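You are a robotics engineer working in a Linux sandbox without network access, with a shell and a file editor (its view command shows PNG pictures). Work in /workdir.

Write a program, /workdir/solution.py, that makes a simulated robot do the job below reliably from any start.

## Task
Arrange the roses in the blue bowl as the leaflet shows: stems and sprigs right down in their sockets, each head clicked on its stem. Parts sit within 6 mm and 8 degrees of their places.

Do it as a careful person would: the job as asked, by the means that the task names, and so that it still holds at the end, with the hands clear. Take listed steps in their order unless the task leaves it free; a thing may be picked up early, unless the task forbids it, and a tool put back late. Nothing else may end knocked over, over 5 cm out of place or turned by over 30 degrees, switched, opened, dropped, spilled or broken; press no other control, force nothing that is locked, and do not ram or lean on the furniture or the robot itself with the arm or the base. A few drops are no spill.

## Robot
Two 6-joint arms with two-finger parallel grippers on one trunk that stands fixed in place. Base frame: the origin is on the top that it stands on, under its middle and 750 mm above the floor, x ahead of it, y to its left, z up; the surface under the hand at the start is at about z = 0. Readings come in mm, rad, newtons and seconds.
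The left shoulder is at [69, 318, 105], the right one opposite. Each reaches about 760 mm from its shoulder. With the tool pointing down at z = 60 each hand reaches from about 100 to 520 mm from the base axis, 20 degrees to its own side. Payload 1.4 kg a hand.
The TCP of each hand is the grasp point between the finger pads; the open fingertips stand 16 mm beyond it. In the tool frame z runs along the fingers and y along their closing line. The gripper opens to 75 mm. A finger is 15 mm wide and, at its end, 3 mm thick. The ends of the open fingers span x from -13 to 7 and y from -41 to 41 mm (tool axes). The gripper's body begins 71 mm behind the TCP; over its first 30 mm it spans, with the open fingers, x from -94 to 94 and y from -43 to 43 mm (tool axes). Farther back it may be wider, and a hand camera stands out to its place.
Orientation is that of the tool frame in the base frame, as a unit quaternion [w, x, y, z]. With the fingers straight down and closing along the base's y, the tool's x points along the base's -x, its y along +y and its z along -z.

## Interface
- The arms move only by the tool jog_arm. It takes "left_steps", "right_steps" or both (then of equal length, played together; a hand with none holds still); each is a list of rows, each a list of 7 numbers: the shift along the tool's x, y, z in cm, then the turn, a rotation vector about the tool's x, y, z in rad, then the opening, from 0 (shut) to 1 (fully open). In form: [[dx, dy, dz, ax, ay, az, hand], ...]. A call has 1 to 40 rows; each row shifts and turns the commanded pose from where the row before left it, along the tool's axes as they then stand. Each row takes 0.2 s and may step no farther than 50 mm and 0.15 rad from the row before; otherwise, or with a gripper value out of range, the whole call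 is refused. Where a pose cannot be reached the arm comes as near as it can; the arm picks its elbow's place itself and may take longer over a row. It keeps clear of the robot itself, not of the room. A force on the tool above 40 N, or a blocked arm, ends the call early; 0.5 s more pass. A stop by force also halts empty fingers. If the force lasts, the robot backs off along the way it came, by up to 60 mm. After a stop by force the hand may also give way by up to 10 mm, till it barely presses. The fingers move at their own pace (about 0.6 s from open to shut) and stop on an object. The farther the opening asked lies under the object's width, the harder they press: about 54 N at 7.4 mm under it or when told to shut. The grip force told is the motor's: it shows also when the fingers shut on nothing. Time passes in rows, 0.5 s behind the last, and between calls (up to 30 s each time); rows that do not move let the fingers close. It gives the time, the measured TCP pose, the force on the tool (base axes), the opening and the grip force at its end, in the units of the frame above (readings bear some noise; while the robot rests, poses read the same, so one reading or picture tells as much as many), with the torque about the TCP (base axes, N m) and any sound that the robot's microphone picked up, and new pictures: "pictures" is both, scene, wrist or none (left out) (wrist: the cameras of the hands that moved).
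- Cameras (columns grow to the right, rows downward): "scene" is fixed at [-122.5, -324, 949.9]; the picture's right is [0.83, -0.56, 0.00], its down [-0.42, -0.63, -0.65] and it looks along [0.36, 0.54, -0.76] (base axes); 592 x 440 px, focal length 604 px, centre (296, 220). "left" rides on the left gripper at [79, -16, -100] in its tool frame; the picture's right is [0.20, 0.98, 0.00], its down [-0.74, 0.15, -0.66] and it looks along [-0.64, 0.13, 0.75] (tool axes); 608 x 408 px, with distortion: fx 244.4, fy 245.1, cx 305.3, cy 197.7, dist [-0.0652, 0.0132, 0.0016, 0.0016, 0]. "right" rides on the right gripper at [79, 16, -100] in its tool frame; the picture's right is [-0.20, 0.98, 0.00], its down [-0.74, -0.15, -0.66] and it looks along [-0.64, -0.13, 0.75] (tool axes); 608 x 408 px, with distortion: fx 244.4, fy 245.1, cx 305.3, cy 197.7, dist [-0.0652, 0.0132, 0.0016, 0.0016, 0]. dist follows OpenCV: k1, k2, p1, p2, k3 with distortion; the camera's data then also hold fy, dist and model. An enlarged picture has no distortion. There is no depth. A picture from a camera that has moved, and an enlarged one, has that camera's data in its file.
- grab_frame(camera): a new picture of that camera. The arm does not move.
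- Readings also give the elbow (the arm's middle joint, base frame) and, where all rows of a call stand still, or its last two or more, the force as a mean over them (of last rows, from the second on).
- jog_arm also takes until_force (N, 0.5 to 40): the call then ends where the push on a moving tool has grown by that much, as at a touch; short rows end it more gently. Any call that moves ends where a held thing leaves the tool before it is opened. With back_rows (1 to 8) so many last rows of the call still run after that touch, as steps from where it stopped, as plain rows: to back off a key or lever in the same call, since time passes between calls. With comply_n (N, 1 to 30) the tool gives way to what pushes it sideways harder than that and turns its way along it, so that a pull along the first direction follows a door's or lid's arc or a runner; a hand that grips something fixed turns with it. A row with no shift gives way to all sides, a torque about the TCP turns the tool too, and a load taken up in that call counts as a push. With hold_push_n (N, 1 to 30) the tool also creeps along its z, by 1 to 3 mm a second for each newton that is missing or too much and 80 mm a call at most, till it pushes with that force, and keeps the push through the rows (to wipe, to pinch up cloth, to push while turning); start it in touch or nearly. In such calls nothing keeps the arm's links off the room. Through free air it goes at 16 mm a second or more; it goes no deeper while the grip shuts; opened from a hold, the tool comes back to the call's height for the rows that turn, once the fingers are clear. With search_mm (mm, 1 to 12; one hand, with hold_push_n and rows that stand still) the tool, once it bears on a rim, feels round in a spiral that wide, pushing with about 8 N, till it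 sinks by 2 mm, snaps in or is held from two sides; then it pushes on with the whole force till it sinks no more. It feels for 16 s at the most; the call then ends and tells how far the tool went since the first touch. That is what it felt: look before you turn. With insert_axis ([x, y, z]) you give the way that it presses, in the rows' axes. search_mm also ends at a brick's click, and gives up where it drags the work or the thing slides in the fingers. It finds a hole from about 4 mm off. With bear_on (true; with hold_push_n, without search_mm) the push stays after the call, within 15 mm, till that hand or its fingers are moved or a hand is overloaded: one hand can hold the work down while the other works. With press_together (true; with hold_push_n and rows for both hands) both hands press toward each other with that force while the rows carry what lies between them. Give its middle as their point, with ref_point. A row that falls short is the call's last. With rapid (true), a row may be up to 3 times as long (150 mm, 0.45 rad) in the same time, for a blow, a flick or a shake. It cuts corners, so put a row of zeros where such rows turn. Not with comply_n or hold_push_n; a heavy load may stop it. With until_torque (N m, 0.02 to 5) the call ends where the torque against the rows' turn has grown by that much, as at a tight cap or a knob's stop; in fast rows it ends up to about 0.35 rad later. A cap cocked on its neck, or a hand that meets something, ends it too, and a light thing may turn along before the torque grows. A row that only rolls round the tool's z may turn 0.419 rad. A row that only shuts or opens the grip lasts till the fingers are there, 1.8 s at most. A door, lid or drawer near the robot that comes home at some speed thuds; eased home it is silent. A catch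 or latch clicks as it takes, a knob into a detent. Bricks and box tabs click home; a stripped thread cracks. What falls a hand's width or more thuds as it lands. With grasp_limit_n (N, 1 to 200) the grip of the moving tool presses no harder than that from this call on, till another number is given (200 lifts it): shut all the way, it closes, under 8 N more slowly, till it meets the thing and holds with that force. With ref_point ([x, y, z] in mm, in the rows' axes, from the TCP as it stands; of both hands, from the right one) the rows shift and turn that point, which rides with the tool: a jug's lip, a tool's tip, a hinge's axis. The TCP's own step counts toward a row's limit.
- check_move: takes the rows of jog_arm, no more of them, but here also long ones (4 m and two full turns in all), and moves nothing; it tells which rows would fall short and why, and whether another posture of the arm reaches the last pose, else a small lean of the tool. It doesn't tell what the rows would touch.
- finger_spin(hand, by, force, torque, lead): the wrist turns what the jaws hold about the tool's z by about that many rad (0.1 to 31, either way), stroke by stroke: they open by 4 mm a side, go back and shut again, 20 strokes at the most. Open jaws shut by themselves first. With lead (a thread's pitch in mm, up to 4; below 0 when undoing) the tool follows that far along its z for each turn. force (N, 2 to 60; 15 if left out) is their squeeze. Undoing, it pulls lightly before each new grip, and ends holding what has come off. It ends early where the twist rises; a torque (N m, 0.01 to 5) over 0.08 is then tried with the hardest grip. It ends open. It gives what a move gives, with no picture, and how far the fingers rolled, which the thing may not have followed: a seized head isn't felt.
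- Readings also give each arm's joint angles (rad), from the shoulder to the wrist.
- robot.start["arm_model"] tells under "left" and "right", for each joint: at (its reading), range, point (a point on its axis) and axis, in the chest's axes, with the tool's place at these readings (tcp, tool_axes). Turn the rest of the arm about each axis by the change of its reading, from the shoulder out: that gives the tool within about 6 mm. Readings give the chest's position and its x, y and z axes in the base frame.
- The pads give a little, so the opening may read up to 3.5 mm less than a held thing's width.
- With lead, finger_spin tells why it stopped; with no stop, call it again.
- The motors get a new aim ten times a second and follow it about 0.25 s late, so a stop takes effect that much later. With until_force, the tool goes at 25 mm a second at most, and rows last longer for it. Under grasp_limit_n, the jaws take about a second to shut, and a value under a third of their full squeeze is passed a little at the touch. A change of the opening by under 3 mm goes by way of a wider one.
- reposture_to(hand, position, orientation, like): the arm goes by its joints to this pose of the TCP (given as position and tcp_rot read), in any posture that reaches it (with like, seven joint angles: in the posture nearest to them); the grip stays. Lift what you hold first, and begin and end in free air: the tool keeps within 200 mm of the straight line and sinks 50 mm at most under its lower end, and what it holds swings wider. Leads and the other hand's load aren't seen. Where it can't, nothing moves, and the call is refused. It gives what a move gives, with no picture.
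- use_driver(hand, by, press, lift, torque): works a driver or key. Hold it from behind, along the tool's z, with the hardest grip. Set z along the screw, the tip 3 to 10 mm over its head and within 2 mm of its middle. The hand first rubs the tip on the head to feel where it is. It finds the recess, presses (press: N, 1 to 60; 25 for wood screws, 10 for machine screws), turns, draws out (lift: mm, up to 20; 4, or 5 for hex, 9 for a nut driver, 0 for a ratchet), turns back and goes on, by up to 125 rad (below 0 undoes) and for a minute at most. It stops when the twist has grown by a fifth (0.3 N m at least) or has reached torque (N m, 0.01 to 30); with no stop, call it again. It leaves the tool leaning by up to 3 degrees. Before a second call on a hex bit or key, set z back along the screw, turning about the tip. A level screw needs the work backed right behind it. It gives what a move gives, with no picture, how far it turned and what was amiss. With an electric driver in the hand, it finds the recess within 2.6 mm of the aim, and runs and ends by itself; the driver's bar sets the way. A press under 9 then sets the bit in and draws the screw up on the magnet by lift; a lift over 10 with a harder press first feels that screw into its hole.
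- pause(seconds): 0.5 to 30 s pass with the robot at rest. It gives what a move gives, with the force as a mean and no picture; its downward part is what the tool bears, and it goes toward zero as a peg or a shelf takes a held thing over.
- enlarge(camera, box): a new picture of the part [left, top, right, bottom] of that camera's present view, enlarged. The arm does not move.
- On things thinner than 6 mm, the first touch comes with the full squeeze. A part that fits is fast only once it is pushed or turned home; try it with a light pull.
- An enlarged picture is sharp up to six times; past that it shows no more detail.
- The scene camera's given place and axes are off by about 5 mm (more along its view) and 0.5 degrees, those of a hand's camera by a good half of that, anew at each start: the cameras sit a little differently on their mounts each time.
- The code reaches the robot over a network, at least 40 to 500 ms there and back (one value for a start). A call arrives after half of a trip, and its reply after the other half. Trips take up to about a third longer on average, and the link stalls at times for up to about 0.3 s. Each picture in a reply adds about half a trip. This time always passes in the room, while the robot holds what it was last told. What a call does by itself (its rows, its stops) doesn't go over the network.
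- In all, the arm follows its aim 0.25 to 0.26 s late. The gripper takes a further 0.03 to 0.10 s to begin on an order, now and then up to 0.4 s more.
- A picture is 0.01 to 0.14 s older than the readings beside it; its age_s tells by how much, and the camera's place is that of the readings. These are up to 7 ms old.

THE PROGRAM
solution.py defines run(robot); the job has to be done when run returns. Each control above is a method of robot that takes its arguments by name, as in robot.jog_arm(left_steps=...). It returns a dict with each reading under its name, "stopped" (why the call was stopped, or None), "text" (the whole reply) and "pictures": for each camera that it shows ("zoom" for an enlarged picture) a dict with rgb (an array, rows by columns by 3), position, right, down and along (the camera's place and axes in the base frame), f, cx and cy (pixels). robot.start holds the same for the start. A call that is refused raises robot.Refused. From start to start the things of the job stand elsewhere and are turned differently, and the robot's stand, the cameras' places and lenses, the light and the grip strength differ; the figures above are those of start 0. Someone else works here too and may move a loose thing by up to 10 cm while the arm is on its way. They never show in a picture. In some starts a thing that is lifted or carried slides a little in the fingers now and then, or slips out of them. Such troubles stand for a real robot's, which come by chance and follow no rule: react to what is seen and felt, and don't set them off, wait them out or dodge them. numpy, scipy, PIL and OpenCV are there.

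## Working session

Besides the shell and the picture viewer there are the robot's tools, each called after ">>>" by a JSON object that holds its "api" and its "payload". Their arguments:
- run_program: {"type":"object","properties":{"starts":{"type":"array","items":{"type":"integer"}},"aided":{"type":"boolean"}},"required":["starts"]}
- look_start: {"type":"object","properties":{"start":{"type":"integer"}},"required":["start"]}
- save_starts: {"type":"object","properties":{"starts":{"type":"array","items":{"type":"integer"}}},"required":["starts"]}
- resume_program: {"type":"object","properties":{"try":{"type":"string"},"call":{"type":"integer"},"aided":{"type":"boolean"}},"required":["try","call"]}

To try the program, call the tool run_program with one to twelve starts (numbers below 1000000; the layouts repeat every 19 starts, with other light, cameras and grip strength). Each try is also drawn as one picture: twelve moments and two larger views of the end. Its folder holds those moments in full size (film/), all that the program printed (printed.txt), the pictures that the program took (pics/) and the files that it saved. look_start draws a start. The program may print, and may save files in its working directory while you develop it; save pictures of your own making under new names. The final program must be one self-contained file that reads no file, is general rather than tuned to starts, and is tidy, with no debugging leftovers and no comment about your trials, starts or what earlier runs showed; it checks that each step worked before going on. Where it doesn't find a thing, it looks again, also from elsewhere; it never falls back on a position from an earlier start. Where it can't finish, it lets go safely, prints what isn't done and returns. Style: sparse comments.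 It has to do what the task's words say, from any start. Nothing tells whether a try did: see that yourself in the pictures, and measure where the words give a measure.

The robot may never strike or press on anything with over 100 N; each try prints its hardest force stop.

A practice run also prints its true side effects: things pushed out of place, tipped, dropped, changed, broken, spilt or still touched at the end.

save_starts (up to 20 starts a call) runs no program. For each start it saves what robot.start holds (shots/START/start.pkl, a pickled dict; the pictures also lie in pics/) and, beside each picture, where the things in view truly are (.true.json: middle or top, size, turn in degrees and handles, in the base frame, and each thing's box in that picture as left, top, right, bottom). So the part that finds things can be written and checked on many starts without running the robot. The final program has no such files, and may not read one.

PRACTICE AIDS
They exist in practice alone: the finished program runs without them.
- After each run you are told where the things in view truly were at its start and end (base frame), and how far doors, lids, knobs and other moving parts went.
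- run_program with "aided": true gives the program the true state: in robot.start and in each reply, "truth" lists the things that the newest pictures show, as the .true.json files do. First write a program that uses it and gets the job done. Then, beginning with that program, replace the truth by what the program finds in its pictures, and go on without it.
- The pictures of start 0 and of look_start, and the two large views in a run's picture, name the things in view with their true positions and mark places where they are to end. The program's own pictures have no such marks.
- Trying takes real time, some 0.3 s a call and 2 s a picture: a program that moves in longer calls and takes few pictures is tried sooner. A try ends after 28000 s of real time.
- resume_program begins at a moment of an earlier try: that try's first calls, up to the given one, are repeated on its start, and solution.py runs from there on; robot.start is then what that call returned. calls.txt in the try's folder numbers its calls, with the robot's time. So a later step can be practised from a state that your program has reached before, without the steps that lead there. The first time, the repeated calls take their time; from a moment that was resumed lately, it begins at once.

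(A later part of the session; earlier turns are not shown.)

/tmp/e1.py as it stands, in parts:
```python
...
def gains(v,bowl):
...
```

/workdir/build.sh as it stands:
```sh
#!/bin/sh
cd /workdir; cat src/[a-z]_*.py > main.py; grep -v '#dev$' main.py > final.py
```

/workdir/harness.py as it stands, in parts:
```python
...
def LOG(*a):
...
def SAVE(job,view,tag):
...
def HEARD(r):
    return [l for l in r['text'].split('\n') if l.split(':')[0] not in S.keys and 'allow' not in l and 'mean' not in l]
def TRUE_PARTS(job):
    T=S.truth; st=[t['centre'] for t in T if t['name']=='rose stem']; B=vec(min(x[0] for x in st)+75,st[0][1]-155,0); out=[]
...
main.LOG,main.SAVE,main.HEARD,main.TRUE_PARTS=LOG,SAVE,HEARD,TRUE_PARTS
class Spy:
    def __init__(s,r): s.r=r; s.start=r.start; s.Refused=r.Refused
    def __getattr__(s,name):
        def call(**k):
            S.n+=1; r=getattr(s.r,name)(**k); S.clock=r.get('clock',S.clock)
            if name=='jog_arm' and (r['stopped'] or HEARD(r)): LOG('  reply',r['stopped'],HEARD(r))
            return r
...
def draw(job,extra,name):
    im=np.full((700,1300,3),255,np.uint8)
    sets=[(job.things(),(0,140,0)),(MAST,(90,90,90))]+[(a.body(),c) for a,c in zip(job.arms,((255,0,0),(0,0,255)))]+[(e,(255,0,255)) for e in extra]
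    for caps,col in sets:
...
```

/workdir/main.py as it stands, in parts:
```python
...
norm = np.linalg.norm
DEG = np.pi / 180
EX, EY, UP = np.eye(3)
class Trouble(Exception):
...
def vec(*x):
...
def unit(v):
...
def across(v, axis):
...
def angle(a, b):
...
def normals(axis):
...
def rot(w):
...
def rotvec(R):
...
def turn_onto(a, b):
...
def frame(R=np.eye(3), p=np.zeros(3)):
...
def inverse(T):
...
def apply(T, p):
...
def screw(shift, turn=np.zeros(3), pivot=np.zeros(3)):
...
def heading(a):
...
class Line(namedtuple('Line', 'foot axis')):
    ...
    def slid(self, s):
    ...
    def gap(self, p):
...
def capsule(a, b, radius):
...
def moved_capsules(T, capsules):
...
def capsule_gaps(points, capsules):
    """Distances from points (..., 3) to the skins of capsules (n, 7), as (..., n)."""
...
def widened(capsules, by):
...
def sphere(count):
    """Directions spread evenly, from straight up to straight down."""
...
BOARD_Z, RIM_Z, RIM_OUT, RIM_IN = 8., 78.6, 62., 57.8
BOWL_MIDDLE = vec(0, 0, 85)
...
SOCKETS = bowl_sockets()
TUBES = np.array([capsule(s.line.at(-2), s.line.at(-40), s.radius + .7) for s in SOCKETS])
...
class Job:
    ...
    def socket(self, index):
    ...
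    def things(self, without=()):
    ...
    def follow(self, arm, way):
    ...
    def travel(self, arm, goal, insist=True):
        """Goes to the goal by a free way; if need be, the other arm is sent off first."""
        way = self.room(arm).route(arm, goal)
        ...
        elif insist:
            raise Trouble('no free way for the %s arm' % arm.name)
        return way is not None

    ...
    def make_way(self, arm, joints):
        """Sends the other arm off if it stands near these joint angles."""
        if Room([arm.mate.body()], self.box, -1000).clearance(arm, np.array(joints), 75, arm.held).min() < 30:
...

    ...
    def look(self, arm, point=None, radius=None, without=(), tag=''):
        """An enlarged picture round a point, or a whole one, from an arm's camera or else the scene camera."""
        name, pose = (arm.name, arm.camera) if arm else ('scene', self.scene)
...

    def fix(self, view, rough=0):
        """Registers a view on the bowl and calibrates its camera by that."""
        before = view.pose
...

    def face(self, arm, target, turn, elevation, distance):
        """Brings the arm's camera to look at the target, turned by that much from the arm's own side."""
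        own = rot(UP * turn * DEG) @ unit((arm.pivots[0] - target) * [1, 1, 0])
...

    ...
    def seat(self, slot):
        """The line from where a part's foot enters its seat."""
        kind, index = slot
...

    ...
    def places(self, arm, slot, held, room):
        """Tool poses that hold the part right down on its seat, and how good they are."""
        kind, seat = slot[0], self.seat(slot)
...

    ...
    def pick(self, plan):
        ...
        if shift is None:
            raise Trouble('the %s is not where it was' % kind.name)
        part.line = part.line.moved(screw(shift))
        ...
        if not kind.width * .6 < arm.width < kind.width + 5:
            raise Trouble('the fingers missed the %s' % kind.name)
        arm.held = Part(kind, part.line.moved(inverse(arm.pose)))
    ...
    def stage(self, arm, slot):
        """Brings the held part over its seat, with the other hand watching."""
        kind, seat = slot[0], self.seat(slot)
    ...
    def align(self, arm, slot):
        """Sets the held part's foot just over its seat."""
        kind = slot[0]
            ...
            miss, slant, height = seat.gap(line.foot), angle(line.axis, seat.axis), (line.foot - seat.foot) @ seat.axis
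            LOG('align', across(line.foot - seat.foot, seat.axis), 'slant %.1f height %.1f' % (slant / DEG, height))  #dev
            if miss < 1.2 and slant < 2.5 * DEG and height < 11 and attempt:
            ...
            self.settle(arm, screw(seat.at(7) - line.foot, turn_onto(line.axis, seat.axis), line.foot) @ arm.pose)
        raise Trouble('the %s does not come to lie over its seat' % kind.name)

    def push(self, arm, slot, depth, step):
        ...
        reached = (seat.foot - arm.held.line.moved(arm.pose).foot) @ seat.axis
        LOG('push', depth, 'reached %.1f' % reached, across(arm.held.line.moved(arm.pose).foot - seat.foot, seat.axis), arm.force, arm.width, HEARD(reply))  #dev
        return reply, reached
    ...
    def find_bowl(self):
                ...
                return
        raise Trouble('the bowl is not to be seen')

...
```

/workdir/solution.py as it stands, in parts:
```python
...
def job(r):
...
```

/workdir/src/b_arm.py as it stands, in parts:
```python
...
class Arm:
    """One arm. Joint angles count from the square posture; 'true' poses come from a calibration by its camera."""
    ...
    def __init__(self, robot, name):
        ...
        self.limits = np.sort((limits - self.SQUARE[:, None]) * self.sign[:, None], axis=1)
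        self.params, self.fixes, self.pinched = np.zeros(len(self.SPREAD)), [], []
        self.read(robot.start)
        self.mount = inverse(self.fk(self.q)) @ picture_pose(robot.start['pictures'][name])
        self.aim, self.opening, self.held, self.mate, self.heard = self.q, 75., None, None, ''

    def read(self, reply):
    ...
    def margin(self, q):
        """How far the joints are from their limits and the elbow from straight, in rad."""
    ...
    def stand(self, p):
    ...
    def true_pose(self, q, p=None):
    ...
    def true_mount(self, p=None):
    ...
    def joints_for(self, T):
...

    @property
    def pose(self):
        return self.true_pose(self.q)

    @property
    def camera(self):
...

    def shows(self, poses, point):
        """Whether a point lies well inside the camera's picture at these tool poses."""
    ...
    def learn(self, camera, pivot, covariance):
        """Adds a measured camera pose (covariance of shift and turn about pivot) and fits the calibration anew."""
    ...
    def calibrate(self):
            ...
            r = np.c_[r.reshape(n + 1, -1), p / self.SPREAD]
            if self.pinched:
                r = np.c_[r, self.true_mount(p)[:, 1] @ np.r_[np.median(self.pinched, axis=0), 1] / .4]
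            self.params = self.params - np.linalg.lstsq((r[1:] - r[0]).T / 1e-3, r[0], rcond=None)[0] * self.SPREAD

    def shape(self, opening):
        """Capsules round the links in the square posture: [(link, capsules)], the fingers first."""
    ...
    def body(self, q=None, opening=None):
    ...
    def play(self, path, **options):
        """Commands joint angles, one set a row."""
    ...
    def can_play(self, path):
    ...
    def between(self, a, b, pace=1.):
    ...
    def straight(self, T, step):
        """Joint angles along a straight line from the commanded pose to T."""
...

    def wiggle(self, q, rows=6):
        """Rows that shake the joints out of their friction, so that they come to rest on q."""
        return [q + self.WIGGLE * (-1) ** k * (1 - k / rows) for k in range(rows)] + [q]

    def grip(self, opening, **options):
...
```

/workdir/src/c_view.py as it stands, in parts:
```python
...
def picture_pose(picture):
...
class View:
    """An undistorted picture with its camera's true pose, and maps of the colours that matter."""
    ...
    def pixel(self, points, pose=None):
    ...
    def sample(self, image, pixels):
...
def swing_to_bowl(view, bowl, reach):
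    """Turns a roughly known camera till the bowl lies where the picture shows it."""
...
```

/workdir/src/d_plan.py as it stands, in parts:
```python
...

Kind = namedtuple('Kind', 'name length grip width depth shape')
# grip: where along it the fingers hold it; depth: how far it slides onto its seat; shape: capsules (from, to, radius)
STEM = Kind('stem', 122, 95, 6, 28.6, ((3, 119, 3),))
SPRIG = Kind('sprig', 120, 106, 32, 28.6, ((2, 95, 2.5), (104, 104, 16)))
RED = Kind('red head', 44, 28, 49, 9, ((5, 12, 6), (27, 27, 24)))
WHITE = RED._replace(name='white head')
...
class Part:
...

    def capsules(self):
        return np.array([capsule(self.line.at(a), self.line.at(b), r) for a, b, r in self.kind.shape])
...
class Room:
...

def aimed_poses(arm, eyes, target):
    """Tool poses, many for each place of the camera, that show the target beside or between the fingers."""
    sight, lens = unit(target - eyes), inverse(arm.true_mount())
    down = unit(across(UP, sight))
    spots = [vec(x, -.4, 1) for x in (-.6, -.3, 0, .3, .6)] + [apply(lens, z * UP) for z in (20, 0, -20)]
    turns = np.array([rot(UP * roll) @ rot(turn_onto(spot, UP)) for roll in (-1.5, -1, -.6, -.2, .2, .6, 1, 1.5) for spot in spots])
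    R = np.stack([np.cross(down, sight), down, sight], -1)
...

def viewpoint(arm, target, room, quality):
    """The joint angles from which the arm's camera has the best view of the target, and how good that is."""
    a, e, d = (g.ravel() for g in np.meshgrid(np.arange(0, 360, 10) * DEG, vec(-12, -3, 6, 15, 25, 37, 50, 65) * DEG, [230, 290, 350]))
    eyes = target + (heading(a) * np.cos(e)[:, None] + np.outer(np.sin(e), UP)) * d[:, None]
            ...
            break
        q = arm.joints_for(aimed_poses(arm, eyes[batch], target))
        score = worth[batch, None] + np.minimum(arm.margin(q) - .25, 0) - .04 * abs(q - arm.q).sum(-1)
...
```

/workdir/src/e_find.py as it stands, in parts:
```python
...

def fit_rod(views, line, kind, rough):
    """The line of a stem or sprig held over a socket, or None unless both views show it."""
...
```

View /tmp/a.png

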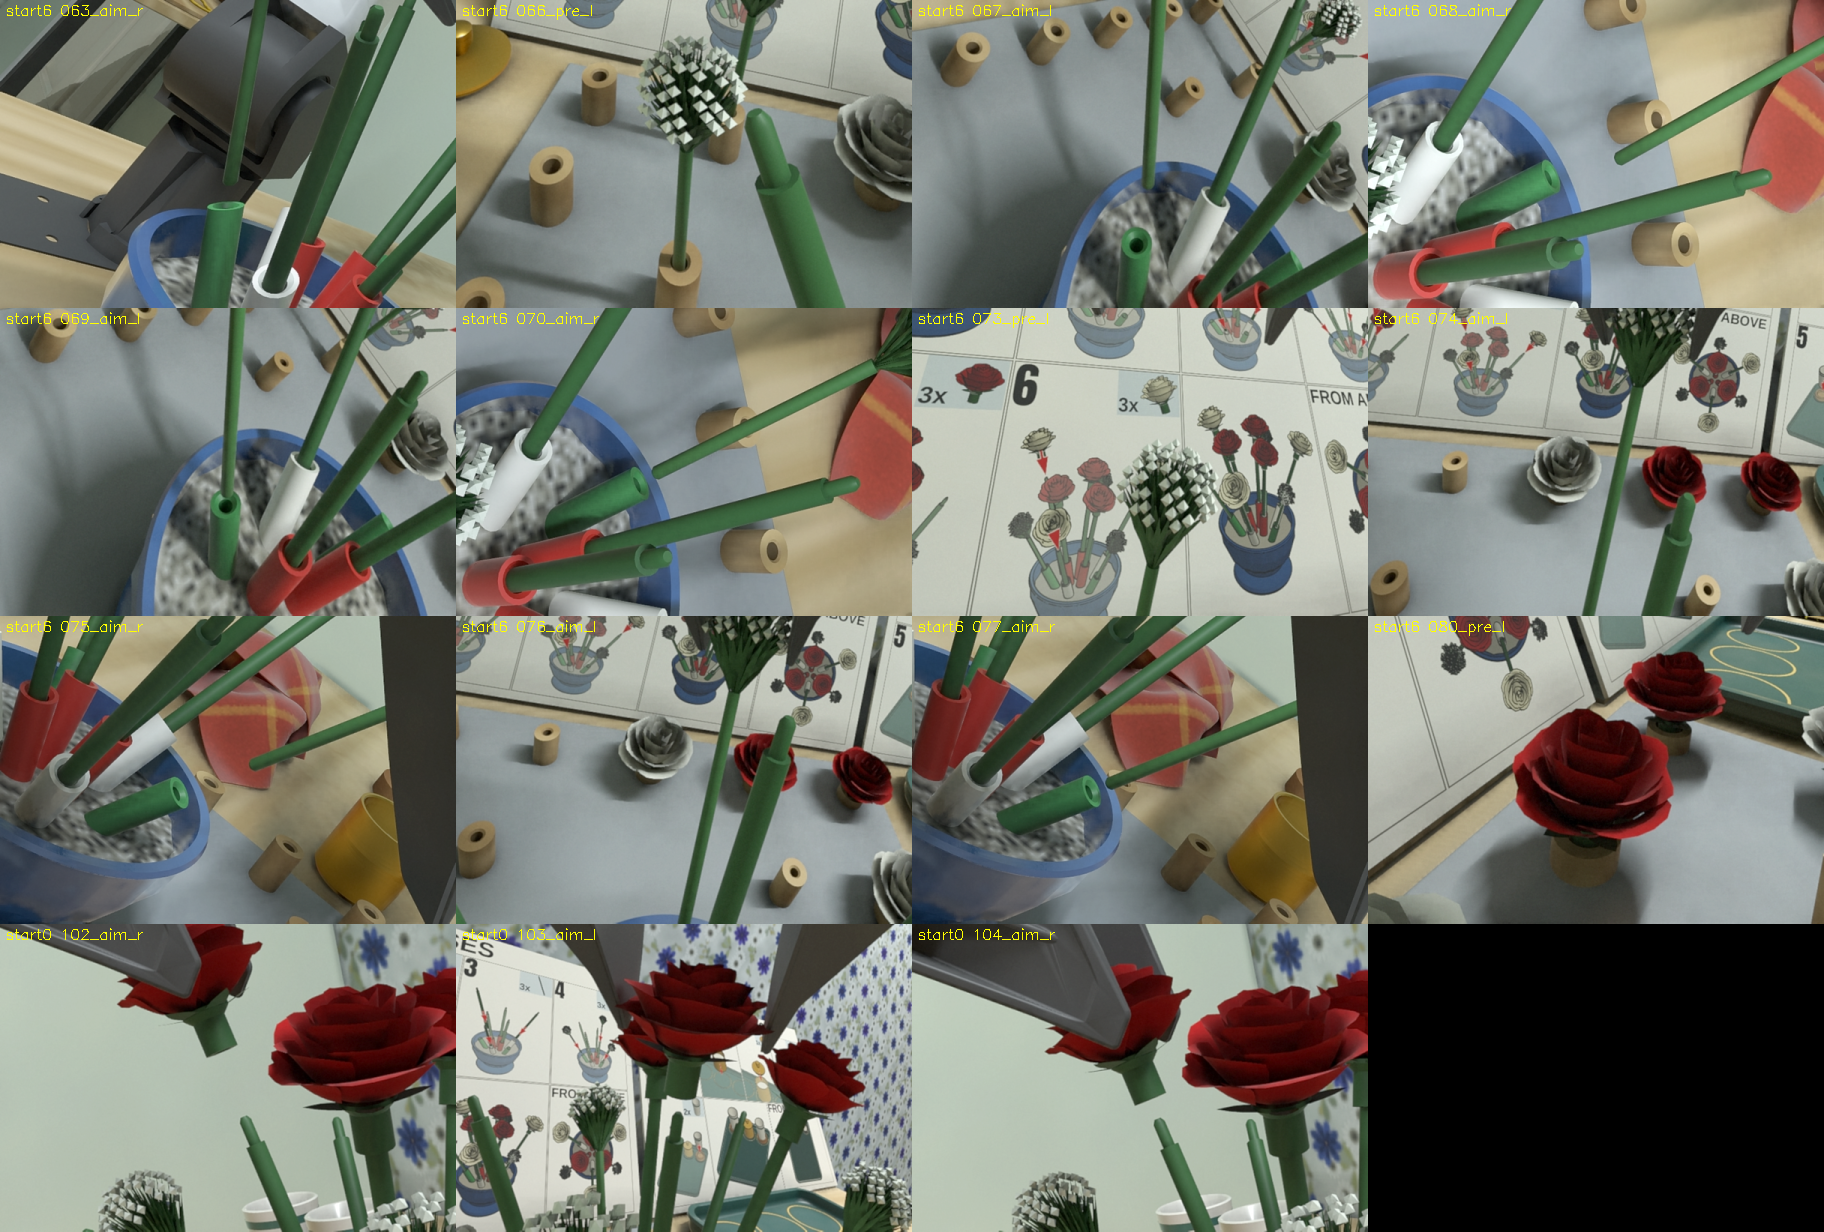

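```bash
cd /workdir; python - <<'EOF'
p='src/b_arm.py'; s=open(p).read()
s=s.replace("self.params, self.fixes, self.pinched = np.zeros(len(self.SPREAD)), [], []","self.params, self.fixes = np.zeros(len(self.SPREAD)), []")
s=s.replace('''            if self.pinched:
                r = np.c_[r, self.true_mount(p)[:, 1] @ np.r_[np.median(self.pinched, axis=0), 1] / .4]
''','')
s=s.replace("self.aim, self.opening, self.held, self.mate, self.heard = self.q, 75., None, None, ''","self.aim, self.opening, self.heard = self.q, 75., ''\n        self.held = self.mate = self.way_out = None")
s=s.replace('''    def wiggle(self, q, rows=6):
        """Rows that shake the joints out of their friction, so that they come to rest on q."""
        return [q + self.WIGGLE * (-1) ** k * (1 - k / rows) for k in range(rows)] + [q]
''','''    def wiggle(self, q, size=1., rows=6):
        """Rows that shake the joints out of their friction, so that they come to rest on q."""
        return [q + size * self.WIGGLE * (-1) ** k * (1 - k / rows) for k in range(rows)] + [q]

    def shift(self, by, step=10):
        self.play(self.straight(screw(by) @ self.true_pose(self.aim), step))

    def settle(self, T, tolerance=.9):
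        """Goes straight to a pose and comes to rest on it."""
        for _ in range(2):
            self.play(self.straight(T, 12)[:-1] + self.wiggle(self.joints_for(T)))
            self.aim, miss = self.q, norm(self.pose[:3, 3] - T[:3, 3])
            if miss < tolerance:
                break
        LOG('settle', self.name, _, self.pose[:3, 3] - T[:3, 3]) if miss > 1.5 else 0  #dev
        if miss > 6:
            raise Trouble('something is in the way of the %s hand' % self.name)
''')
open(p,'w').write(s)

p='src/d_plan.py'; s=open(p).read()
s=s.replace("""'name length grip width depth shape')""","""'name length radius grip width depth shape')""")
s=s.replace("# grip: where along it the fingers hold it; depth: how far it slides onto its seat; shape: capsules (from, to, radius)","# radius: of its green shaft; grip: where along it the fingers hold it, and its width there;\n# depth: how far it slides onto its seat; shape: capsules (from, to, radius)")
s=s.replace("'stem', 122, 95","'stem', 122, 3, 95").replace("'sprig', 120, 106","'sprig', 120, 2.25, 106").replace("'red head', 44, 28","'red head', 44, 5.5, 28")
s=s.replace('''def aimed_poses(arm, eyes, target):
    """Tool poses, many for each place of the camera, that show the target beside or between the fingers."""
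    sight, lens = unit(target - eyes), inverse(arm.true_mount())
    down = unit(across(UP, sight))
    spots = [vec(x, -.4, 1) for x in (-.6, -.3, 0, .3, .6)] + [apply(lens, z * UP) for z in (20, 0, -20)]
''','''def aimed_poses(arm, eyes, target, wide):
    """Tool poses, many for each place of the camera, that show the target beside or, unless wide, between the fingers."""
    sight, lens = unit(target - eyes), inverse(arm.true_mount())
    down = unit(across(UP, sight))
    spots = [vec(x, -.35, 1) for x in (-.25, 0, .25)]
    if not wide:
        spots += [vec(x, -.4, 1) for x in (-.6, .6)] + [apply(lens, z * UP) for z in (20, 0, -20)]
''')
s=s.replace("def viewpoint(arm, target, room, quality):","def viewpoint(arm, target, room, quality, wide=False):").replace("aimed_poses(arm, eyes[batch], target)","aimed_poses(arm, eyes[batch], target, wide)")
s=s.replace("vec(-12, -3, 6, 15, 25, 37, 50, 65) * DEG","vec(-12, -3, 6, 15, 25, 37, 50, 62, 75) * DEG")
open(p,'w').write(s)

p='src/e_find.py'; s=open(p).read()
s=s[:s.index('def fit_rod')]+'''def sight_foot(view, part, reach):
    """Marks for the lower end of a held part."""
    line, radius = part.line, part.kind.radius
    if part.kind in HEADS:
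        marks = trace_rod(view, line, radius, (1, 7), reach, swing=.2)
        marks = [(s, side, offset, .3) for s, side, offset, _ in marks]
    else:
        marks = trace_rod(view, line, radius, (5, 60), reach)
    return marks and marks + end_mark(view, line, aligned(view, line, marks), 0, -1, reach + 2, radius)


def sight_stem(view, line):
    """Marks for the upper end of a stem in its socket."""
    marks = trace_rod(view, line, STEM.radius, (78, 111), 7, swing=.1)
    return marks and marks + end_mark(view, line, aligned(view, line, marks), STEM.length, 1, 4, 0, width=.5)


def facing(sides):
    """The sine of the widest angle between the directions in which views have measured."""
    return max((norm(np.cross(a, b)) for a in sides for b in sides), default=0)


def sight_loose(view, part):
    """A loose part's line, corrected by a close view, or None if it is not there."""
    line, kind = part.line, part.kind
    if kind in HEADS:
        score, line = match_head([view], part, vec(5, 5, 0), 0)
        LOG('sight', score, line.foot - part.line.foot)  #dev
        return line if score > .2 and norm(line.foot - part.line.foot) < 14 else None
    marks = trace_rod(view, line, kind.radius, (30, 108 if kind is STEM else 80), 10, swing=.08 if part.upright else .25)
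    if not marks:
        return None
    line = aligned(view, line, marks)
    LOG('sight', line.at(kind.grip) - part.spot)  #dev
    return line.slid(0) if not part.upright else Line(line.at(kind.grip) - kind.grip * part.line.axis, part.line.axis)


def peg_first(view, line):
    """Whether the line of a stem starts at its thin peg instead of its foot; None if the view does not tell."""
    ends = [rod_end(view, line, s, way, 12, width=.5) for s, way in ((0, -1), (STEM.length, 1))]
    if None in ends:
        return None
    side = unit(np.cross(line.axis, view.eye - line.foot))
    widths = [view.sample(view.green, view.pixel(line.at(end + way * vec(*s))[:, None] + np.outer(np.arange(-4.5, 4.6, .25), side))).mean()
              for end, way in zip(ends, (1, -1)) for s in ((3, 4.5, 6), (13, 16, 19))]
    taper = widths[0] / (widths[1] + .01) - widths[2] / (widths[3] + .01)
    LOG('peg', ends, widths, taper)  #dev
    return taper < 0 if abs(taper) > .12 else None
'''
open(p,'w').write(s)
EOF
cat > src/f_job.py <<'EOF'


# ---------------------------------------------------------------- the job

Plan = namedtuple('Plan', 'score arm part pose opening way')
STEPS = ((STEM, (0, 1, 2)), (STEM, (3, 4, 5)), (SPRIG, (6, 7, 8)), (RED, (0, 1, 2)), (WHITE, (3, 4, 5)))
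# where a survey looks, from the bowl (x, y toward the arm's side, z), and from where (turn, elevation)
SURVEY = (((0, 0, 85), 0, 50), ((0, 0, 85), 35, 40), ((0, 0, 85), -35, 40), ((140, 70, 30), 0, 75), ((140, -70, 30), 0, 65), ((-130, 0, 30), 0, 65))
RISE, HOVER, RETREAT = 60, 22, 52


class Job:
    def __init__(self, robot):
        self.robot = robot
        self.arms = left, right = Arm(robot, 'left'), Arm(robot, 'right')
        left.mate, right.mate = right, left
        self.scene = picture_pose(robot.start['pictures']['scene'])
        self.loose, self.placed, self.holders, self.gains = [], {}, [], {}
        self.bowl = self.box = self.origin = self.tried = None
        self.floor = 165
        self.random = np.random.default_rng(0)

    # -------- what stands where

    @property
    def middle(self):
        return apply(self.bowl, BOWL_MIDDLE)

    @property
    def carrier(self):
        return next((arm for arm in self.arms if arm.held), None)

    def seat(self, slot):
        """The line from where a part's foot enters its seat."""
        kind, index = slot
        return self.placed[STEM, index].line.slid(STEM.length) if kind in HEADS else SOCKETS[index].line.moved(self.bowl)

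    def seated(self, slot):
        return Part(slot[0], self.seat(slot).slid(-slot[0].depth))

    def bowl_body(self):
        ring = apply(self.bowl, heading(np.arange(13) * np.pi / 6) * 48 + 66 * UP)
        return np.array([capsule(a, b, 15) for a, b in zip(ring, ring[1:])] + [capsule(self.middle - 60 * UP, self.middle - 58 * UP, 54)])

    def part_capsules(self, without=()):
        return [p.capsules() for p in self.loose + list(self.placed.values()) if p not in without]

    def room(self, arm, without=(), mate=True, floor=None):
        capsules = [self.bowl_body(), moved_capsules(self.bowl, TUBES), *self.holders, *self.part_capsules(without)]
        if mate:
            capsules.append(widened(arm.mate.body(), 8))
            if arm.mate.held:
                capsules.append(arm.mate.carried.capsules())
        return Room(capsules, self.box, self.floor if floor is None else floor)

    # -------- moving

    def travel(self, arm, goal, insist=True):
        """Goes to the goal by a free way; if need be, the other arm is sent off first."""
        way = self.room(arm).route(arm, goal)
        if way is None and insist and not arm.mate.held:
            self.park(arm.mate)
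            way = self.room(arm).route(arm, goal)
        if way is not None:
            arm.follow(way)
        elif insist:
            raise Trouble('no free way for the %s arm' % arm.name)
        return way is not None

    def park(self, arm):
        away = np.sign(arm.pivots[0, 1])
        goal = np.r_[away * (1 if away * self.middle[1] > 0 else .2), FOLDED]
        return norm(arm.q - goal) < .15 or self.travel(arm, goal, False)

    def make_way(self, arm, joints):
        """Sends the other arm off if it stands near these joint angles."""
        if Room([arm.mate.body()], self.box, -1000).clearance(arm, np.array(joints), 75, arm.held).min() < 30:
            self.park(arm.mate)

    # -------- looking

    def look(self, arm, point=None, radius=None, without=(), tag=''):
        """An enlarged picture round a point, or a whole one, from an arm's camera or else the scene camera."""
        name, pose = (arm.name, arm.camera) if arm else ('scene', self.scene)
        lens = self.robot.start['pictures'][name]
        size = vec(*lens['rgb'].shape[1::-1])
        at, half = size / 2, size / 2
        if point is not None:
            c = apply(inverse(pose), point)
            K = np.array([[lens['f'], 0, lens['cx']], [0, lens.get('fy', lens['f']), lens['cy']], [0, 0, 1]], float)
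            half = size * np.clip(lens['f'] * radius / max(c[2], 1) / size[1], 1 / 12, 1 / 2)
            at = cv2.projectPoints(c[None], np.zeros(3), np.zeros(3), K, np.array(lens.get('dist', np.zeros(5)), float))[0].ravel()
            at = np.clip(at, half, size - half)
        picture = self.robot.enlarge(camera=name, box=np.r_[at - half, at + half].tolist())['pictures']['zoom']
        view = View(picture, pose, self.gains.get(arm, 1.))
        view.arm = arm
        held = [a.carried.capsules() for a in self.arms if a.held and a.held not in without]
        bodies = np.concatenate([MAST] + [a.body() for a in self.arms])
        view.screens = np.concatenate([bodies[capsule_gaps(view.eye, bodies) > 8], *held, *self.part_capsules(without)])
        SAVE(self, view, tag)  #dev
        return view

    def fix(self, view, rough=0):
        """Registers a view on the bowl and calibrates its camera by that."""
        before = view.pose
        if rough:
            swing_to_bowl(view, self.bowl, rough)
        covariance = register(view, self.bowl, *(((4, 3, 2, 1.5, 1), (20, 8)) if rough else ((3, 2, 1),)))
        moved = norm(apply(view.pose @ inverse(before), self.middle) - self.middle)
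        LOG('fix', view.arm and view.arm.name, rough, covariance is not None, moved) if covariance is None or moved > 3 else 0  #dev
        if covariance is None or (view.arm and len(view.arm.fixes) > 4 and moved > 14):
            view.pose = before
            return False
        if view.arm:
            view.arm.learn(view.pose, self.middle, covariance)
        else:
            self.scene = view.pose
        if view.arm not in self.gains:
            self.gains[view.arm] = white_balance(view, self.bowl)
        return True

    def face(self, arm, target, turn, elevation, distance=290):
        """Brings the arm's camera to look at the target, turned by that much from the arm's own side."""
        own = rot(UP * turn * DEG) @ unit((arm.pivots[0] - target) * [1, 1, 0])
        wanted = target + distance * (own * np.cos(elevation * DEG) + UP * np.sin(elevation * DEG))
        _, q = viewpoint(arm, target, self.room(arm), lambda eyes: -norm(eyes - wanted, axis=1) / 120, True)
        return q is not None and self.travel(arm, q, False)

    def spot_bowl(self, arm):
        """Searches one camera's picture for the bowl. The first find sets the frame that all is measured in."""
        for spot in blue_spots(self.look(arm)):
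            view = self.look(arm, spot, 100, tag='bowl')
            start, bowl = view.pose, place_bowl(view, spot)
            view.screens = view.screens[view.screens[:, 6] > 25]
            if register(view, bowl, (4, 3, 2, 1.5, 1), (5, 2)) is not None:
                turn = rotvec((start @ inverse(view.pose) @ bowl)[:3, :3])[2]
                if self.bowl is not None:
                    old = rotvec(self.bowl[:3, :3])[2]
                    seen = frame(rot(UP * turn), bowl[:3, 3])
                    new = frame(rot(UP * (old + (turn - old + 60 * DEG) % (120 * DEG) - 60 * DEG)), bowl[:3, 3])
                    for part in self.placed.values():
                        part.line = part.line.moved(new @ inverse(self.bowl))
                    self.bowl = new
                else:
                    self.bowl = seen = frame(rot(UP * turn), bowl[:3, 3])
                    self.box = self.middle[:2] + [[-400, -230], [200, 210]]
                if arm is None:
                    self.scene = seen @ inverse(bowl) @ view.pose
                    self.gains[None] = white_balance(view, bowl)
                LOG('bowl', bowl[:3, 3], turn / DEG)  #dev
                return True
        return False

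    def find_bowl(self):
        if self.bowl is not None:
            for arm in self.arms:
                self.park(arm)
            view = self.look(None, self.middle, 100, tag='bowl')
            if register(view, self.bowl) is not None and norm(apply(view.pose @ inverse(self.scene), self.middle) - self.middle) < 2.5:
                return
        if self.spot_bowl(None):
            return
        for arm in self.arms:
            if self.bowl is None:
                arm.follow([np.r_[-.3 * np.sign(arm.pivots[0, 1]), FOLDED]])
            if (self.bowl is None or self.face(arm, self.middle, 0, 45, 350)) and self.spot_bowl(arm):
                return
        raise Trouble('the bowl is not to be seen')

    def survey(self):
        """Looks over the table from many sides, calibrating the arms on the way, and takes stock of the parts."""
        self.find_bowl()
        self.loose, self.floor, shots = [], 165, []
        for arm in self.arms:
            arm.opening = arm.opening if arm.held else 75
        for arm in self.arms:
            for offset, turn, elevation in SURVEY:
                target = self.bowl[:3, 3] + offset * vec(1, np.sign(arm.pivots[0, 1]), 1)
                if self.face(arm, target, turn + self.random.uniform(-15, 15), elevation):
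                    if arm.shows(arm.pose, self.middle):
                        radius, rough = ((110, 45), (80, 18), (80, 9))[min(len(arm.fixes), 2)]
                        self.fix(self.look(arm, self.middle, radius, tag='cal'), rough)
                    shots.append((self.look(arm, tag='wide'), arm.q))
            self.park(arm)
        if min(len(arm.fixes) for arm in self.arms) < 2:
            raise Trouble('a hand camera does not find the bowl')
        for view, q in shots:
            view.pose = view.arm.true_pose(q) @ view.arm.true_mount()
        views = [view for view, _ in shots] + [self.look(None, self.bowl[:3, 3] + x * EX, r, tag='wide') for x, r in ((70, 190), (-110, 280))]
        self.take_stock(views)

    def take_stock(self, views):
        x, y, _ = self.middle
        known = np.concatenate([moved_capsules(self.bowl, TUBES), *self.part_capsules()])
        survey = Survey(views, self.bowl_body(), known, (20, y - 340, 2), (x + 220, y + 270, 140))
        missing = {kind: sum(len(indices) for k, indices in STEPS if k is kind) - sum(k is kind for k, _ in self.placed)
                   - sum(a.held.kind is kind for a in self.arms if a.held) for kind, _ in STEPS}
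        self.loose = survey.rods(missing[STEM] + missing[SPRIG]) + [p for kind in HEADS for p in survey.heads(kind, missing[kind])]
        self.holders += [capsule(p.line.foot, p.line.at(15), 9)[None] for p in self.loose if p.kind not in HEADS and p.upright]
        spots = np.array([p.line.at(s)[:2] for p in self.loose for s in (0, p.kind.length)] + [self.middle[:2] + 150, self.middle[:2] - 100])
        self.box = np.array([spots.min(0) - 120, np.minimum(spots.max(0) + [40, 60], [x + 225, np.inf])])
        self.floor = BOARD_Z
        STOCK(self)  #dev

    # -------- planning

    def places(self, arm, slot, held):
        """Tool poses that hold the part right down on its seat, and how good they are."""
        kind, seat = slot[0], self.seat(slot)
        R = frame(np.c_[(*normals(held.axis), held.axis)], held.foot)
        turns = rot(np.outer(np.arange(36) * 10 * DEG, seat.axis)) @ np.c_[(*normals(seat.axis), seat.axis)]
        poses = frame(turns, seat.at(-kind.depth)) @ inverse(R)
        room = self.room(arm, [self.placed.get((STEM, slot[1]))], mate=False)
        score = room.rate(arm, poses, np.outer([0, 25, RETREAT], seat.axis), kind.width + 10)
        good = score > 0
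        if good.any():
            near = frame(p=seat.axis * (kind.depth + 8)) @ poses[good]
            sight = self.openness((near @ arm.true_mount())[:, :3, 3], slot) * arm.shows(near, seat.at(-4))
            score[good] *= .35 + .65 * sight
        return poses, score

    def openness(self, eyes, slot, extra=np.zeros((0, 7))):
        kind, index = slot
        points = self.seat(slot).at(vec(-22, -12, -2, 9, 13) if kind in HEADS else vec(3, 10, 20, 32, 45))
        parts = [p.capsules() for key, p in self.placed.items() if key != (STEM, index)]
        tubes = moved_capsules(self.bowl, np.delete(TUBES, index, 0))
        greens = np.concatenate([tubes[-3:], *parts, *[p.capsules() for p in self.loose]])
        return openness(eyes, points, widened(np.concatenate([tubes, extra, *parts]), 6), widened(greens[greens[:, 6] < 20], 5))

    def best_grasp(self, arm, part, poses, opening, way, room):
        scores = room.rate(arm, poses, np.outer([0, RISE / 2, RISE], way), opening)
        return Plan(scores.max(), arm, part, poses[scores.argmax()], opening, way)

    def plan(self, part, slots, arms, way=UP, extra=np.zeros((0, 7))):
        """The best grasp from which a part can go straight to one of the slots, or None."""
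        kind, best = part.kind, None
        for arm in arms:
            room = self.room(arm, [part], False, BOARD_Z if part.upright else min(BOARD_Z, part.bottom - 2))
            room.capsules = np.concatenate([room.capsules, extra])
            for tilt in (36, 44, 28, 52, 60, 20):
                bias = np.exp(-abs(tilt - (44 if kind in HEADS else 34)) / 45 - norm(arm.pivots[0] - self.middle) / 800)
                if best and 20 * bias <= best.score:
                    continue
                poses = hand_poses(part.line, kind.grip, tilt * DEG)
                plan = self.best_grasp(arm, part, poses, min(kind.width + 24, 75), way, room)
                for rank, slot in enumerate(slots):
                    least = best.score if best else 0
                    if plan.score * bias * .7 ** rank > least:
                        score = min(plan.score, self.places(arm, slot, part.line.moved(inverse(plan.pose)))[1].max()) * bias * .7 ** rank
                        best = plan._replace(score=score) if score > least else best
        return best

    def plan_any(self, part):
        """The best grasp from above, whether or not it suits a seat, or None."""
        kind, line = part.kind, part.line
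        if kind in HEADS:
            poses = np.concatenate([hand_poses(line, kind.grip, tilt * DEG) for tilt in range(0, 181, 20)])
            poses, opening = poses @ screw(-5 * UP), 73
        else:
            s = self.random.uniform(45, 65)
            poses = np.concatenate([hand_poses(Line(line.at(s), way * line.axis), 0, tilt * DEG) for way in (1, -1) for tilt in (75, 90, 105)])
            poses, opening = poses @ screw(-9 * UP), 20
        poses = poses[(poses[:, 2, 2] < -.85) | part.upright]
        rooms = [self.room(arm, [part], False, min(BOARD_Z, part.bottom - 12)) for arm in self.arms]
        plans = [self.best_grasp(arm, part, poses, opening, UP, room) for arm, room in zip(self.arms, rooms) if len(poses)]
        return max((plan for plan in plans if plan.score > 0), key=lambda plan: plan.score, default=None)

    # -------- picking

    def fetch(self, kind, slots):
        parts = sorted((p for p in self.loose if p.kind is kind), key=lambda p: (not p.upright, norm(p.spot - self.middle)))
        plans = (self.plan(p, slots, self.arms) for p in parts if p.upright or kind in HEADS)
        plan = next(filter(None, plans), None) or next(filter(None, map(self.plan_any, parts)), None)
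        if plan is None:
            raise Trouble('no %s is within reach' % kind.name if parts else 'no %s is to be seen' % kind.name)
        LOG('plan', kind.name, plan.part.line.foot, plan.score, plan.arm.name, angle(plan.pose[:3, 2], -plan.part.line.axis) / DEG)  #dev
        self.make_way(plan.arm, plan.arm.joints_for(np.array([plan.pose, screw(RISE * UP) @ plan.pose])))
        self.grasp(plan)
        self.loose.remove(plan.part)
        self.origin = plan.part
        plan.arm.back_out()

    def grasp(self, plan):
        arm, part, kind = plan.arm, plan.part, plan.part.kind
        arm.opening = plan.opening
        self.travel(arm, arm.joints_for(screw(RISE * plan.way) @ plan.pose))
        view = self.look(arm, part.line.at(kind.length * .55), 45 if kind in HEADS else 65, [part, arm.mate.held], tag='pre')
        line = sight_loose(view, part)
        if line is None:
            raise Trouble('the %s is not where it was' % kind.name)
        s = (plan.pose[:3, 3] - part.line.foot) @ part.line.axis
        pose = screw(line.at(s) - part.line.at(s), turn_onto(part.line.axis, line.axis), part.line.at(s)) @ plan.pose
        if kind is STEM and not part.upright and not arm.mate.held and peg_first(view, line):
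            line = Line(line.at(kind.length), -line.axis)
        part.line = line
        if not arm.can_play(arm.straight(pose, 12)):
            raise Trouble('the %s arm cannot get at the %s' % (arm.name, kind.name))
        arm.way_out = arm.aim
        if part.upright or arm.mate.held:
            arm.settle(pose, 1.5)
        else:
            arm.settle(screw(12 * UP) @ pose, 1.5)
            arm.shift(-14 * UP, 4)
        arm.grip(0)
        LOG('grip', arm.width)  #dev
        width = kind.width if abs(s - kind.grip) < 15 else 2 * kind.radius
        if not width * .55 < arm.width < width + 5:
            raise Trouble('the fingers missed the %s' % kind.name)
        arm.held = Part(kind, line.moved(inverse(arm.pose)))
        arm.way_out = arm.joints_for(screw(RISE * plan.way) @ arm.pose)

    def hand_over(self, giver, slots):
        """Passes the held part to the other hand, which takes it so that it suits a seat."""
        taker, held, kind = giver.mate, giver.held, giver.held.kind
        self.park(taker)
        own = frame(np.c_[(*normals(held.line.axis), held.line.axis)], held.spot)
        options = [(Line(vec(x, y, z) - kind.grip * axis, axis), turn) for x in (240, 330) for y in (-90, 0) for z in (200, 290)
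                   for axis in sphere(40)[:26] for turn in np.arange(12) * np.pi / 6]
        poses = np.array([frame(rot(line.axis * turn) @ np.c_[(*normals(line.axis), line.axis)], line.at(kind.grip)) for line, turn in options]) @ inverse(own)
        scores = self.room(giver).rate(giver, poses, [0 * UP], 40, held)
        for k in np.flatnonzero(scores > 0):
            reach = taker.margin(taker.joints_for(hand_poses(options[k][0], kind.grip, 40 * DEG)))
            scores[k] = min(scores[k], np.sort(reach)[-6] * 60) + 3 * options[k][0].axis[2] + self.random.uniform(0, 3)
        best = None
        for k in np.argsort(-scores)[:12]:
            q, line = giver.joints_for(poses[k]), options[k][0]
            plan = scores[k] > 0 and self.plan(Part(kind, line), slots, [taker], line.axis, giver.body(q))
            if plan and (best is None or plan.score > best[0].score):
                best = plan, poses[k]
        if best is None:
            raise Trouble('the %s cannot be passed on' % kind.name)
        plan, pose = best
        LOG('hand over', plan.score, plan.part.line, pose)  #dev
        self.travel(giver, giver.joints_for(pose))
        giver.settle(pose, 2)
        self.grasp(plan._replace(part=giver.carried, pose=giver.pose @ inverse(pose) @ plan.pose))
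        giver.grip(giver.width + 20)
        giver.held = None
        giver.shift(-45 * giver.pose[:3, 2])
        taker.way_out = None
        self.park(giver)

    def put_down(self, arm):
        """Sets the held part down near where it was taken."""
        spot = self.origin.spot
        poses = np.concatenate([hand_poses(Line(spot + shift, UP), 0, 0) for shift in (0 * UP, -60 * EX, 60 * EY, -60 * EY)])
        poses[:, 2, 3] += BOARD_Z - np.minimum([arm.held.moved(T).bottom for T in poses], poses[:, 2, 3] - 18)
        plan = self.best_grasp(arm, arm.held, poses, 75, UP, self.room(arm, floor=-10))
        self.travel(arm, arm.joints_for(screw(RISE * UP) @ plan.pose))
        arm.way_out = arm.aim
        arm.shift(-RISE * UP)
        arm.grip(arm.width + 20)
        arm.held = None
        arm.back_out()

    # -------- placing

    def watch(self, arm, slot, pose, sides):
        """Joint angles from which the other hand's camera sees the seat from a new side, and how good that is."""
        kind, seat = slot[0], self.seat(slot)
        bodies = [arm.body(arm.joints_for(screw(seat.axis * d) @ pose), kind.width + 10) for d in (0, RETREAT)]
        room = self.room(arm.mate, mate=False)
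        room.capsules = np.concatenate([room.capsules, *bodies])
        hand = widened(arm.body(arm.joints_for(screw(seat.axis * (kind.depth + 8)) @ pose), kind.width), -4)

        def quality(eyes):
            sight = unit(eyes - seat.foot)
            apart = norm(np.cross(unit(np.cross(seat.axis, sight))[:, None], np.array(sides)), axis=2).min(1)
            level = 1 - np.clip(abs(sight @ seat.axis - (0 if kind in HEADS else .25)) - .2, 0, 1) * 2
            return 4 * self.openness(eyes, slot, hand) * np.minimum(apart / .85, 1) * np.maximum(level, 0)

        return viewpoint(arm.mate, seat.foot, room, quality)

    def stage(self, arm, slot):
        """Brings the held part over its seat, with the other hand watching."""
        kind, seat = slot[0], self.seat(slot)
        poses, scores = self.places(arm, slot, arm.held.line)
        scores = scores * self.random.uniform(.8, 1, len(scores))
        best, least = (-np.inf, None, poses[scores.argmax()]), scores.max() * .4
        while scores.max() > least and best[0] < 3.2:
            k = scores.argmax()
            own = unit(np.cross(seat.axis, (poses[k] @ arm.true_mount())[:3, 3] - seat.foot))
            best = max(best, (*self.watch(arm, slot, poses[k], [own]), poses[k]), key=lambda option: option[0])
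            scores[(k + np.arange(-1, 2)) % len(scores)] = 0
        worth, watcher, pose = best
        LOG('stage', slot[1], arm.name, least / .4, worth)  #dev
        if watcher is not None and self.room(arm.mate).clearance(arm.mate, watcher[None], 75)[0] > 15:
            self.travel(arm.mate, watcher, False)
        self.travel(arm, arm.joints_for(screw(seat.axis * (kind.depth + HOVER)) @ pose))
        arm.way_out = arm.aim
        if watcher is not None and norm(arm.mate.q - watcher) > .08:
            self.travel(arm.mate, watcher, False)

    def sight(self, looker, arm, slot, reach):
        """Marks for the held part and, if it is a head, for its stem, from one camera."""
        stem, seat, part = self.placed.get((STEM, slot[1])), self.seat(slot), arm.carried
        if looker and not looker.shows(looker.pose, seat.at(-4)):
            return [], []
        if stem:
            view = self.look(looker, seat.at(5), 48, [arm.held, stem], tag='aim')
            top = sight_stem(view, stem.line)
            return (sight_foot(view, part, reach), top) if top else ([], [])
        view = self.look(looker, (seat.at(45) + self.middle) / 2, 68, [arm.held], tag='aim')
        screens, view.screens = view.screens, np.concatenate([view.screens, widened(part.capsules(), 2)])
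        if not (self.fix(view) or self.fix(view, 10)):
            return [], []
        view.screens = screens
        return sight_foot(view, part, reach), []

    def measure(self, arm, slot, reach):
        """Finds the held part over its seat, from as many sides as it takes."""
        kind, seat, start = slot[0], self.seat(slot), arm.carried
        marks, tops, sides = [], [], []
        tried = [unit(np.cross(seat.axis, arm.mate.camera[:3, 3] - seat.foot))]
        for turn, looker in enumerate((arm, arm.mate, None, arm.mate, arm.mate)):
            if turn > 2:
                pose = screw(-seat.axis * (kind.depth + 8)) @ arm.pose
                _, q = self.watch(arm, slot, pose, sides or tried)
                if q is None or not self.travel(looker, q, False):
                    break
                tried.append(unit(np.cross(seat.axis, looker.camera[:3, 3] - seat.foot)))
            found, top = self.sight(looker, arm, slot, reach)
            LOG('  sight', turn, [(round(m[0]), round(float(m[2]), 2)) for m in found], [(round(m[0]), round(float(m[2]), 2)) for m in top])  #dev
            if found:
                marks, tops, sides = marks + found, tops + top, sides + [found[0][1]]
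            arm.held.line = start.line.moved(inverse(arm.pose))
            if facing(sides) > .5:
                if tops:
                    stem = self.placed[STEM, slot[1]]
                    stem.line = bend_line(stem.line, tops, 10, 3, .04, 2)
                line = bend_line(start.line, marks, kind.grip, 3, .06, 3)
                arm.held.line = line.moved(inverse(arm.pose))
                return line
        raise Trouble('the %s does not show over its seat' % kind.name)

    def align(self, arm, slot):
        """Sets the held part's foot just over its seat."""
        for attempt in range(6):
            line = self.measure(arm, slot, 4 if attempt else 9)
            seat = self.seat(slot)
            miss, slant, height = seat.gap(line.foot), angle(line.axis, seat.axis), (line.foot - seat.foot) @ seat.axis
            LOG('align', across(line.foot - seat.foot, seat.axis), 'slant %.1f height %.1f' % (slant / DEG, height), arm.held.spot, arm.held.line.axis)  #dev
            if miss < 1.2 and slant < 3 * DEG and height < 11 and attempt:
                return
            arm.settle(screw(seat.at(7) - line.foot, turn_onto(line.axis, seat.axis), line.foot) @ arm.pose)
            arm.way_out = arm.joints_for(screw(seat.axis * HOVER) @ arm.pose)
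        raise Trouble('the %s does not come to lie over its seat' % slot[0].name)

    def push(self, arm, slot, depth, step, shake=0.):
        """Commands the held part's foot to that depth in its seat, and gives the depth reached."""
        seat, pose = self.seat(slot), arm.true_pose(arm.aim)
        path = arm.straight(screw(seat.at(-depth) - arm.held.line.moved(pose).foot) @ pose, step)
        arm.play(path + (arm.wiggle(path[-1], shake) if shake else []))
        reached = (seat.foot - arm.carried.line.foot) @ seat.axis
        LOG('push', depth, 'reached %.1f' % reached, across(arm.carried.line.foot - seat.foot, seat.axis), arm.force, arm.width, arm.heard)  #dev
        return reached

    def insert(self, arm, slot):
        """Pushes the held part home. The soft arm needs a command well beyond the goal to press."""
        kind, arm.heard = slot[0], ''
        self.push(arm, slot, -3, 2)
        if kind in HEADS:
            for depth, shake in ((8, 0), (13, 0), (18, 0), (18, .7), (24, 0), (30, .7)):
                reached = self.push(arm, slot, depth, 2, shake)
                if 'snap' in arm.heard:
                    return True
                if reached > kind.depth + 7:
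                    break
            return False
        if self.push(arm, slot, 13, 2) < 9 and self.push(arm, slot, 15, 2, .7) < 10:
            return False
        return self.push(arm, slot, kind.depth + 6, 4) > kind.depth - 3 or self.push(arm, slot, kind.depth + 9, 4, .7) > kind.depth - 4

    def release(self, arm, slot):
        seat = self.seat(slot)
        arm.play(arm.straight(arm.pose, 5))
        arm.grip(arm.width + 11)
        arm.held = None
        self.placed[slot] = self.seated(slot)
        arm.way_out = arm.joints_for(screw(seat.axis * RETREAT) @ arm.true_pose(arm.aim))
        arm.back_out()

    def check(self, arm, slot):
        """Looks whether the part has stayed in its seat."""
        part, stem = self.placed[slot], self.placed.get((STEM, slot[1]))
        views = [self.look(a, part.line.at(part.kind.length * .6), 66, [part, stem], tag='done') for a in (arm, arm.mate)]
        if part.kind in HEADS:
            score, line = match_head(views, part, 2, 0)
            LOG('seated', score, line.foot - part.line.foot)  #dev
            return
        marks = [sight_stem(v, part.line) if part.kind is STEM else trace_rod(v, part.line, part.kind.radius, (40, 80), 5, swing=.1) for v in views]
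        line = bend_line(part.line, sum(marks, []), 10, 1.5, .04, 1)
        LOG('seated', [len(m) for m in marks], line.at(122) - part.line.at(122))  #dev
        part.line = line

    def place(self, arm, slot):
        self.tried = slot
        self.stage(arm, slot)
        for _ in range(3):
            self.align(arm, slot)
            if self.insert(arm, slot):
                self.release(arm, slot)
                self.check(arm, slot)
                return
            arm.back_out()
        raise Trouble('the %s does not go home' % slot[0].name)

    # -------- the whole

    def open_slots(self, kind, indices):
        """The slots of a step that are still to be filled, the farthest first."""
        slots = [(kind, i) for i in indices if (kind, i) not in self.placed and (kind not in HEADS or (STEM, i) in self.placed)]
        return sorted(slots, key=lambda slot: -min(norm(self.seat(slot).foot - a.pivots[0]) for a in self.arms))

    def advance(self, kind, slots, setbacks):
        """Brings one more part to its place."""
        if not self.carrier:
            self.fetch(kind, slots)
        for passed in (False, True):
            arm = self.carrier
            scores = [self.places(arm, slot, arm.held.line)[1].max() * .7 ** rank for rank, slot in enumerate(slots)]
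            if max(scores) > 0 and (passed or (norm(arm.held.spot) < 20 and setbacks % 3 < 2)):
                return self.place(arm, slots[np.argmax(scores)])
            if not passed:
                self.hand_over(arm, slots)
        raise Trouble('the %s cannot be held over a seat' % kind.name)

    def recover(self):
        """Frees the hands and finds out how things stand."""
        for arm in self.arms:
            if arm.held and arm.width < arm.held.kind.radius:
                arm.held = None
            if not arm.held and arm.opening == 0:
                arm.grip(arm.width + 20)
            arm.back_out()
        if self.carrier:
            self.find_bowl()
        else:
            self.survey()

    def work(self):
        self.find_bowl()
        for arm in self.arms:
            arm.follow([arm.aim - vec(0, .4, 0, 0, 0, 0)])
        self.survey()
        for kind, indices in STEPS:
            setbacks = 0
            while setbacks < 6 and self.open_slots(kind, indices):
                try:
                    if setbacks:
                        self.recover()
                    self.advance(kind, self.open_slots(kind, indices), setbacks)
                    setbacks = 0
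                except Trouble as trouble:
                    print(trouble)
                    LOG('TROUBLE', trouble)  #dev
                    setbacks += 1
            if self.carrier:
                self.put_down(self.carrier)
        for arm in self.arms:
            self.park(arm)
EOF
python - <<'EOF'
p='/workdir/src/b_arm.py'; s=open(p).read()
s=s.replace('''    def shows(self''','''    @property
    def carried(self):
        return self.held.moved(self.pose)

    def shows(self''')
s=s.replace('''    def shift(self''','''    def follow(self, way):
        path, last = [], self.aim
        for q in way:
            path += self.between(last, q, .6 if self.held else .8) + [q]
            last = q
        self.play(path)

    def back_out(self):
        """Leaves a tight place by the straight way that it came."""
        goal, self.way_out = self.way_out, None
        if goal is not None:
            self.play(self.straight(self.true_pose(goal), 10))

    def shift(self''')
open(p,'w').write(s)
p='/workdir/src/d_plan.py'; s=open(p).read()
s=s.replace('''    def capsules(self):''','''    @property
    def bottom(self):
        return min(self.line.at(s)[2] - r for a, b, r in self.kind.shape for s in (a, b))

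    def capsules(self):''')
open(p,'w').write(s)
p='/workdir/harness.py'; s=open(p).read()
i=s.index('def TRUE_PARTS'); j=s.index('class Spy')
s=s[:i]+'''def STOCK(job):
    LOG('stock',len(job.loose),'; '.join('%s %s%s'%(p.kind.name[:3],np.round(p.line.foot).astype(int),'' if p.upright else p.line.axis) for p in job.loose))
main.LOG,main.SAVE,main.HEARD,main.STOCK=LOG,SAVE,HEARD,STOCK
'''+s[j:]
s=s.replace("sets=[(job.things(),(0,140,0))","sets=[(job.room(job.arms[0],mate=False).capsules,(0,140,0))")
s=s.replace("if name=='jog_arm' and (r['stopped'] or HEARD(r)): LOG('  reply',r['stopped'],HEARD(r))","if name=='jog_arm' and (r['stopped'] or [h for h in HEARD(r) if h not in ('heard: snap','heard')]): LOG('  reply',r['stopped'],HEARD(r))")
open(p,'w').write(s)
EOF
./build.sh; cat tools/stub.py
```

```text
import sys,os,shutil; sys.path.insert(0,'/workdir'); shutil.rmtree('/tmp/dry',True); os.makedirs('/tmp/dry'); os.chdir('/tmp/dry')
import pickle,json,runpy,numpy as np,main as M,harness as H
class Stub:
    class Refused(Exception): pass
    def __init__(s,n):
        s.start=pickle.load(open(f'/workdir/shots/{n}/start.pkl','rb')); s.start['truth']=json.load(open(f'/workdir/shots/{n}/pics/000_scene.true.json'))['things']
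        s.a={h:M.Arm(s,h) for h in('left','right')}; s.T={h:a.fk(a.q) for h,a in s.a.items()}; s.r=dict(s.start); s.r['text']='click'; s.start['click']=0
    def jog_arm(s,**k):
        for h,a in s.a.items():
            for row in k.get(h+'_steps',[]):
                row=np.array(row); assert M.norm(row[:3])<=5 and M.norm(row[3:6])<=.15,row; s.T[h]=s.T[h]@M.frame(M.rot(row[3:6]),row[:3]*10); s.r[h+'_gripper_width']=row[6]*75 if row[6] else s.w; s.r['clock']+=.2
            q=np.zeros(7); q[a.JOINTS]=a.ik(s.T[h])*a.sign+a.SQUARE; s.r[h+'_joint angles']=q; s.r[h+'_position']=s.T[h][:3,3]
        s.r['clock']+=.7
        return dict(s.r)
    def enlarge(s,camera,box): return {'pictures':{'zoom':s.start['pictures'][camera]}}
st=Stub(int(sys.argv[1]))
def fix(self,view,rough=0):
    if view.arm: view.arm.fixes.append(0)
    return True
M.Job.fix=fix
M.fit_rod=lambda v,l,*a:l; M.fit_head=lambda v,l,*a:l; M.fit_stem_top=lambda v,l,*a:l; M.sight_shift=lambda *a:np.zeros(3); M.SAVE=lambda *a:0
pick=M.Job.pick
def pk(self,plan): st.w=plan.part.kind.width; return pick(self,plan)
M.Job.pick=pk
runpy.run_path('/workdir/solution.py')['run'](st)
```

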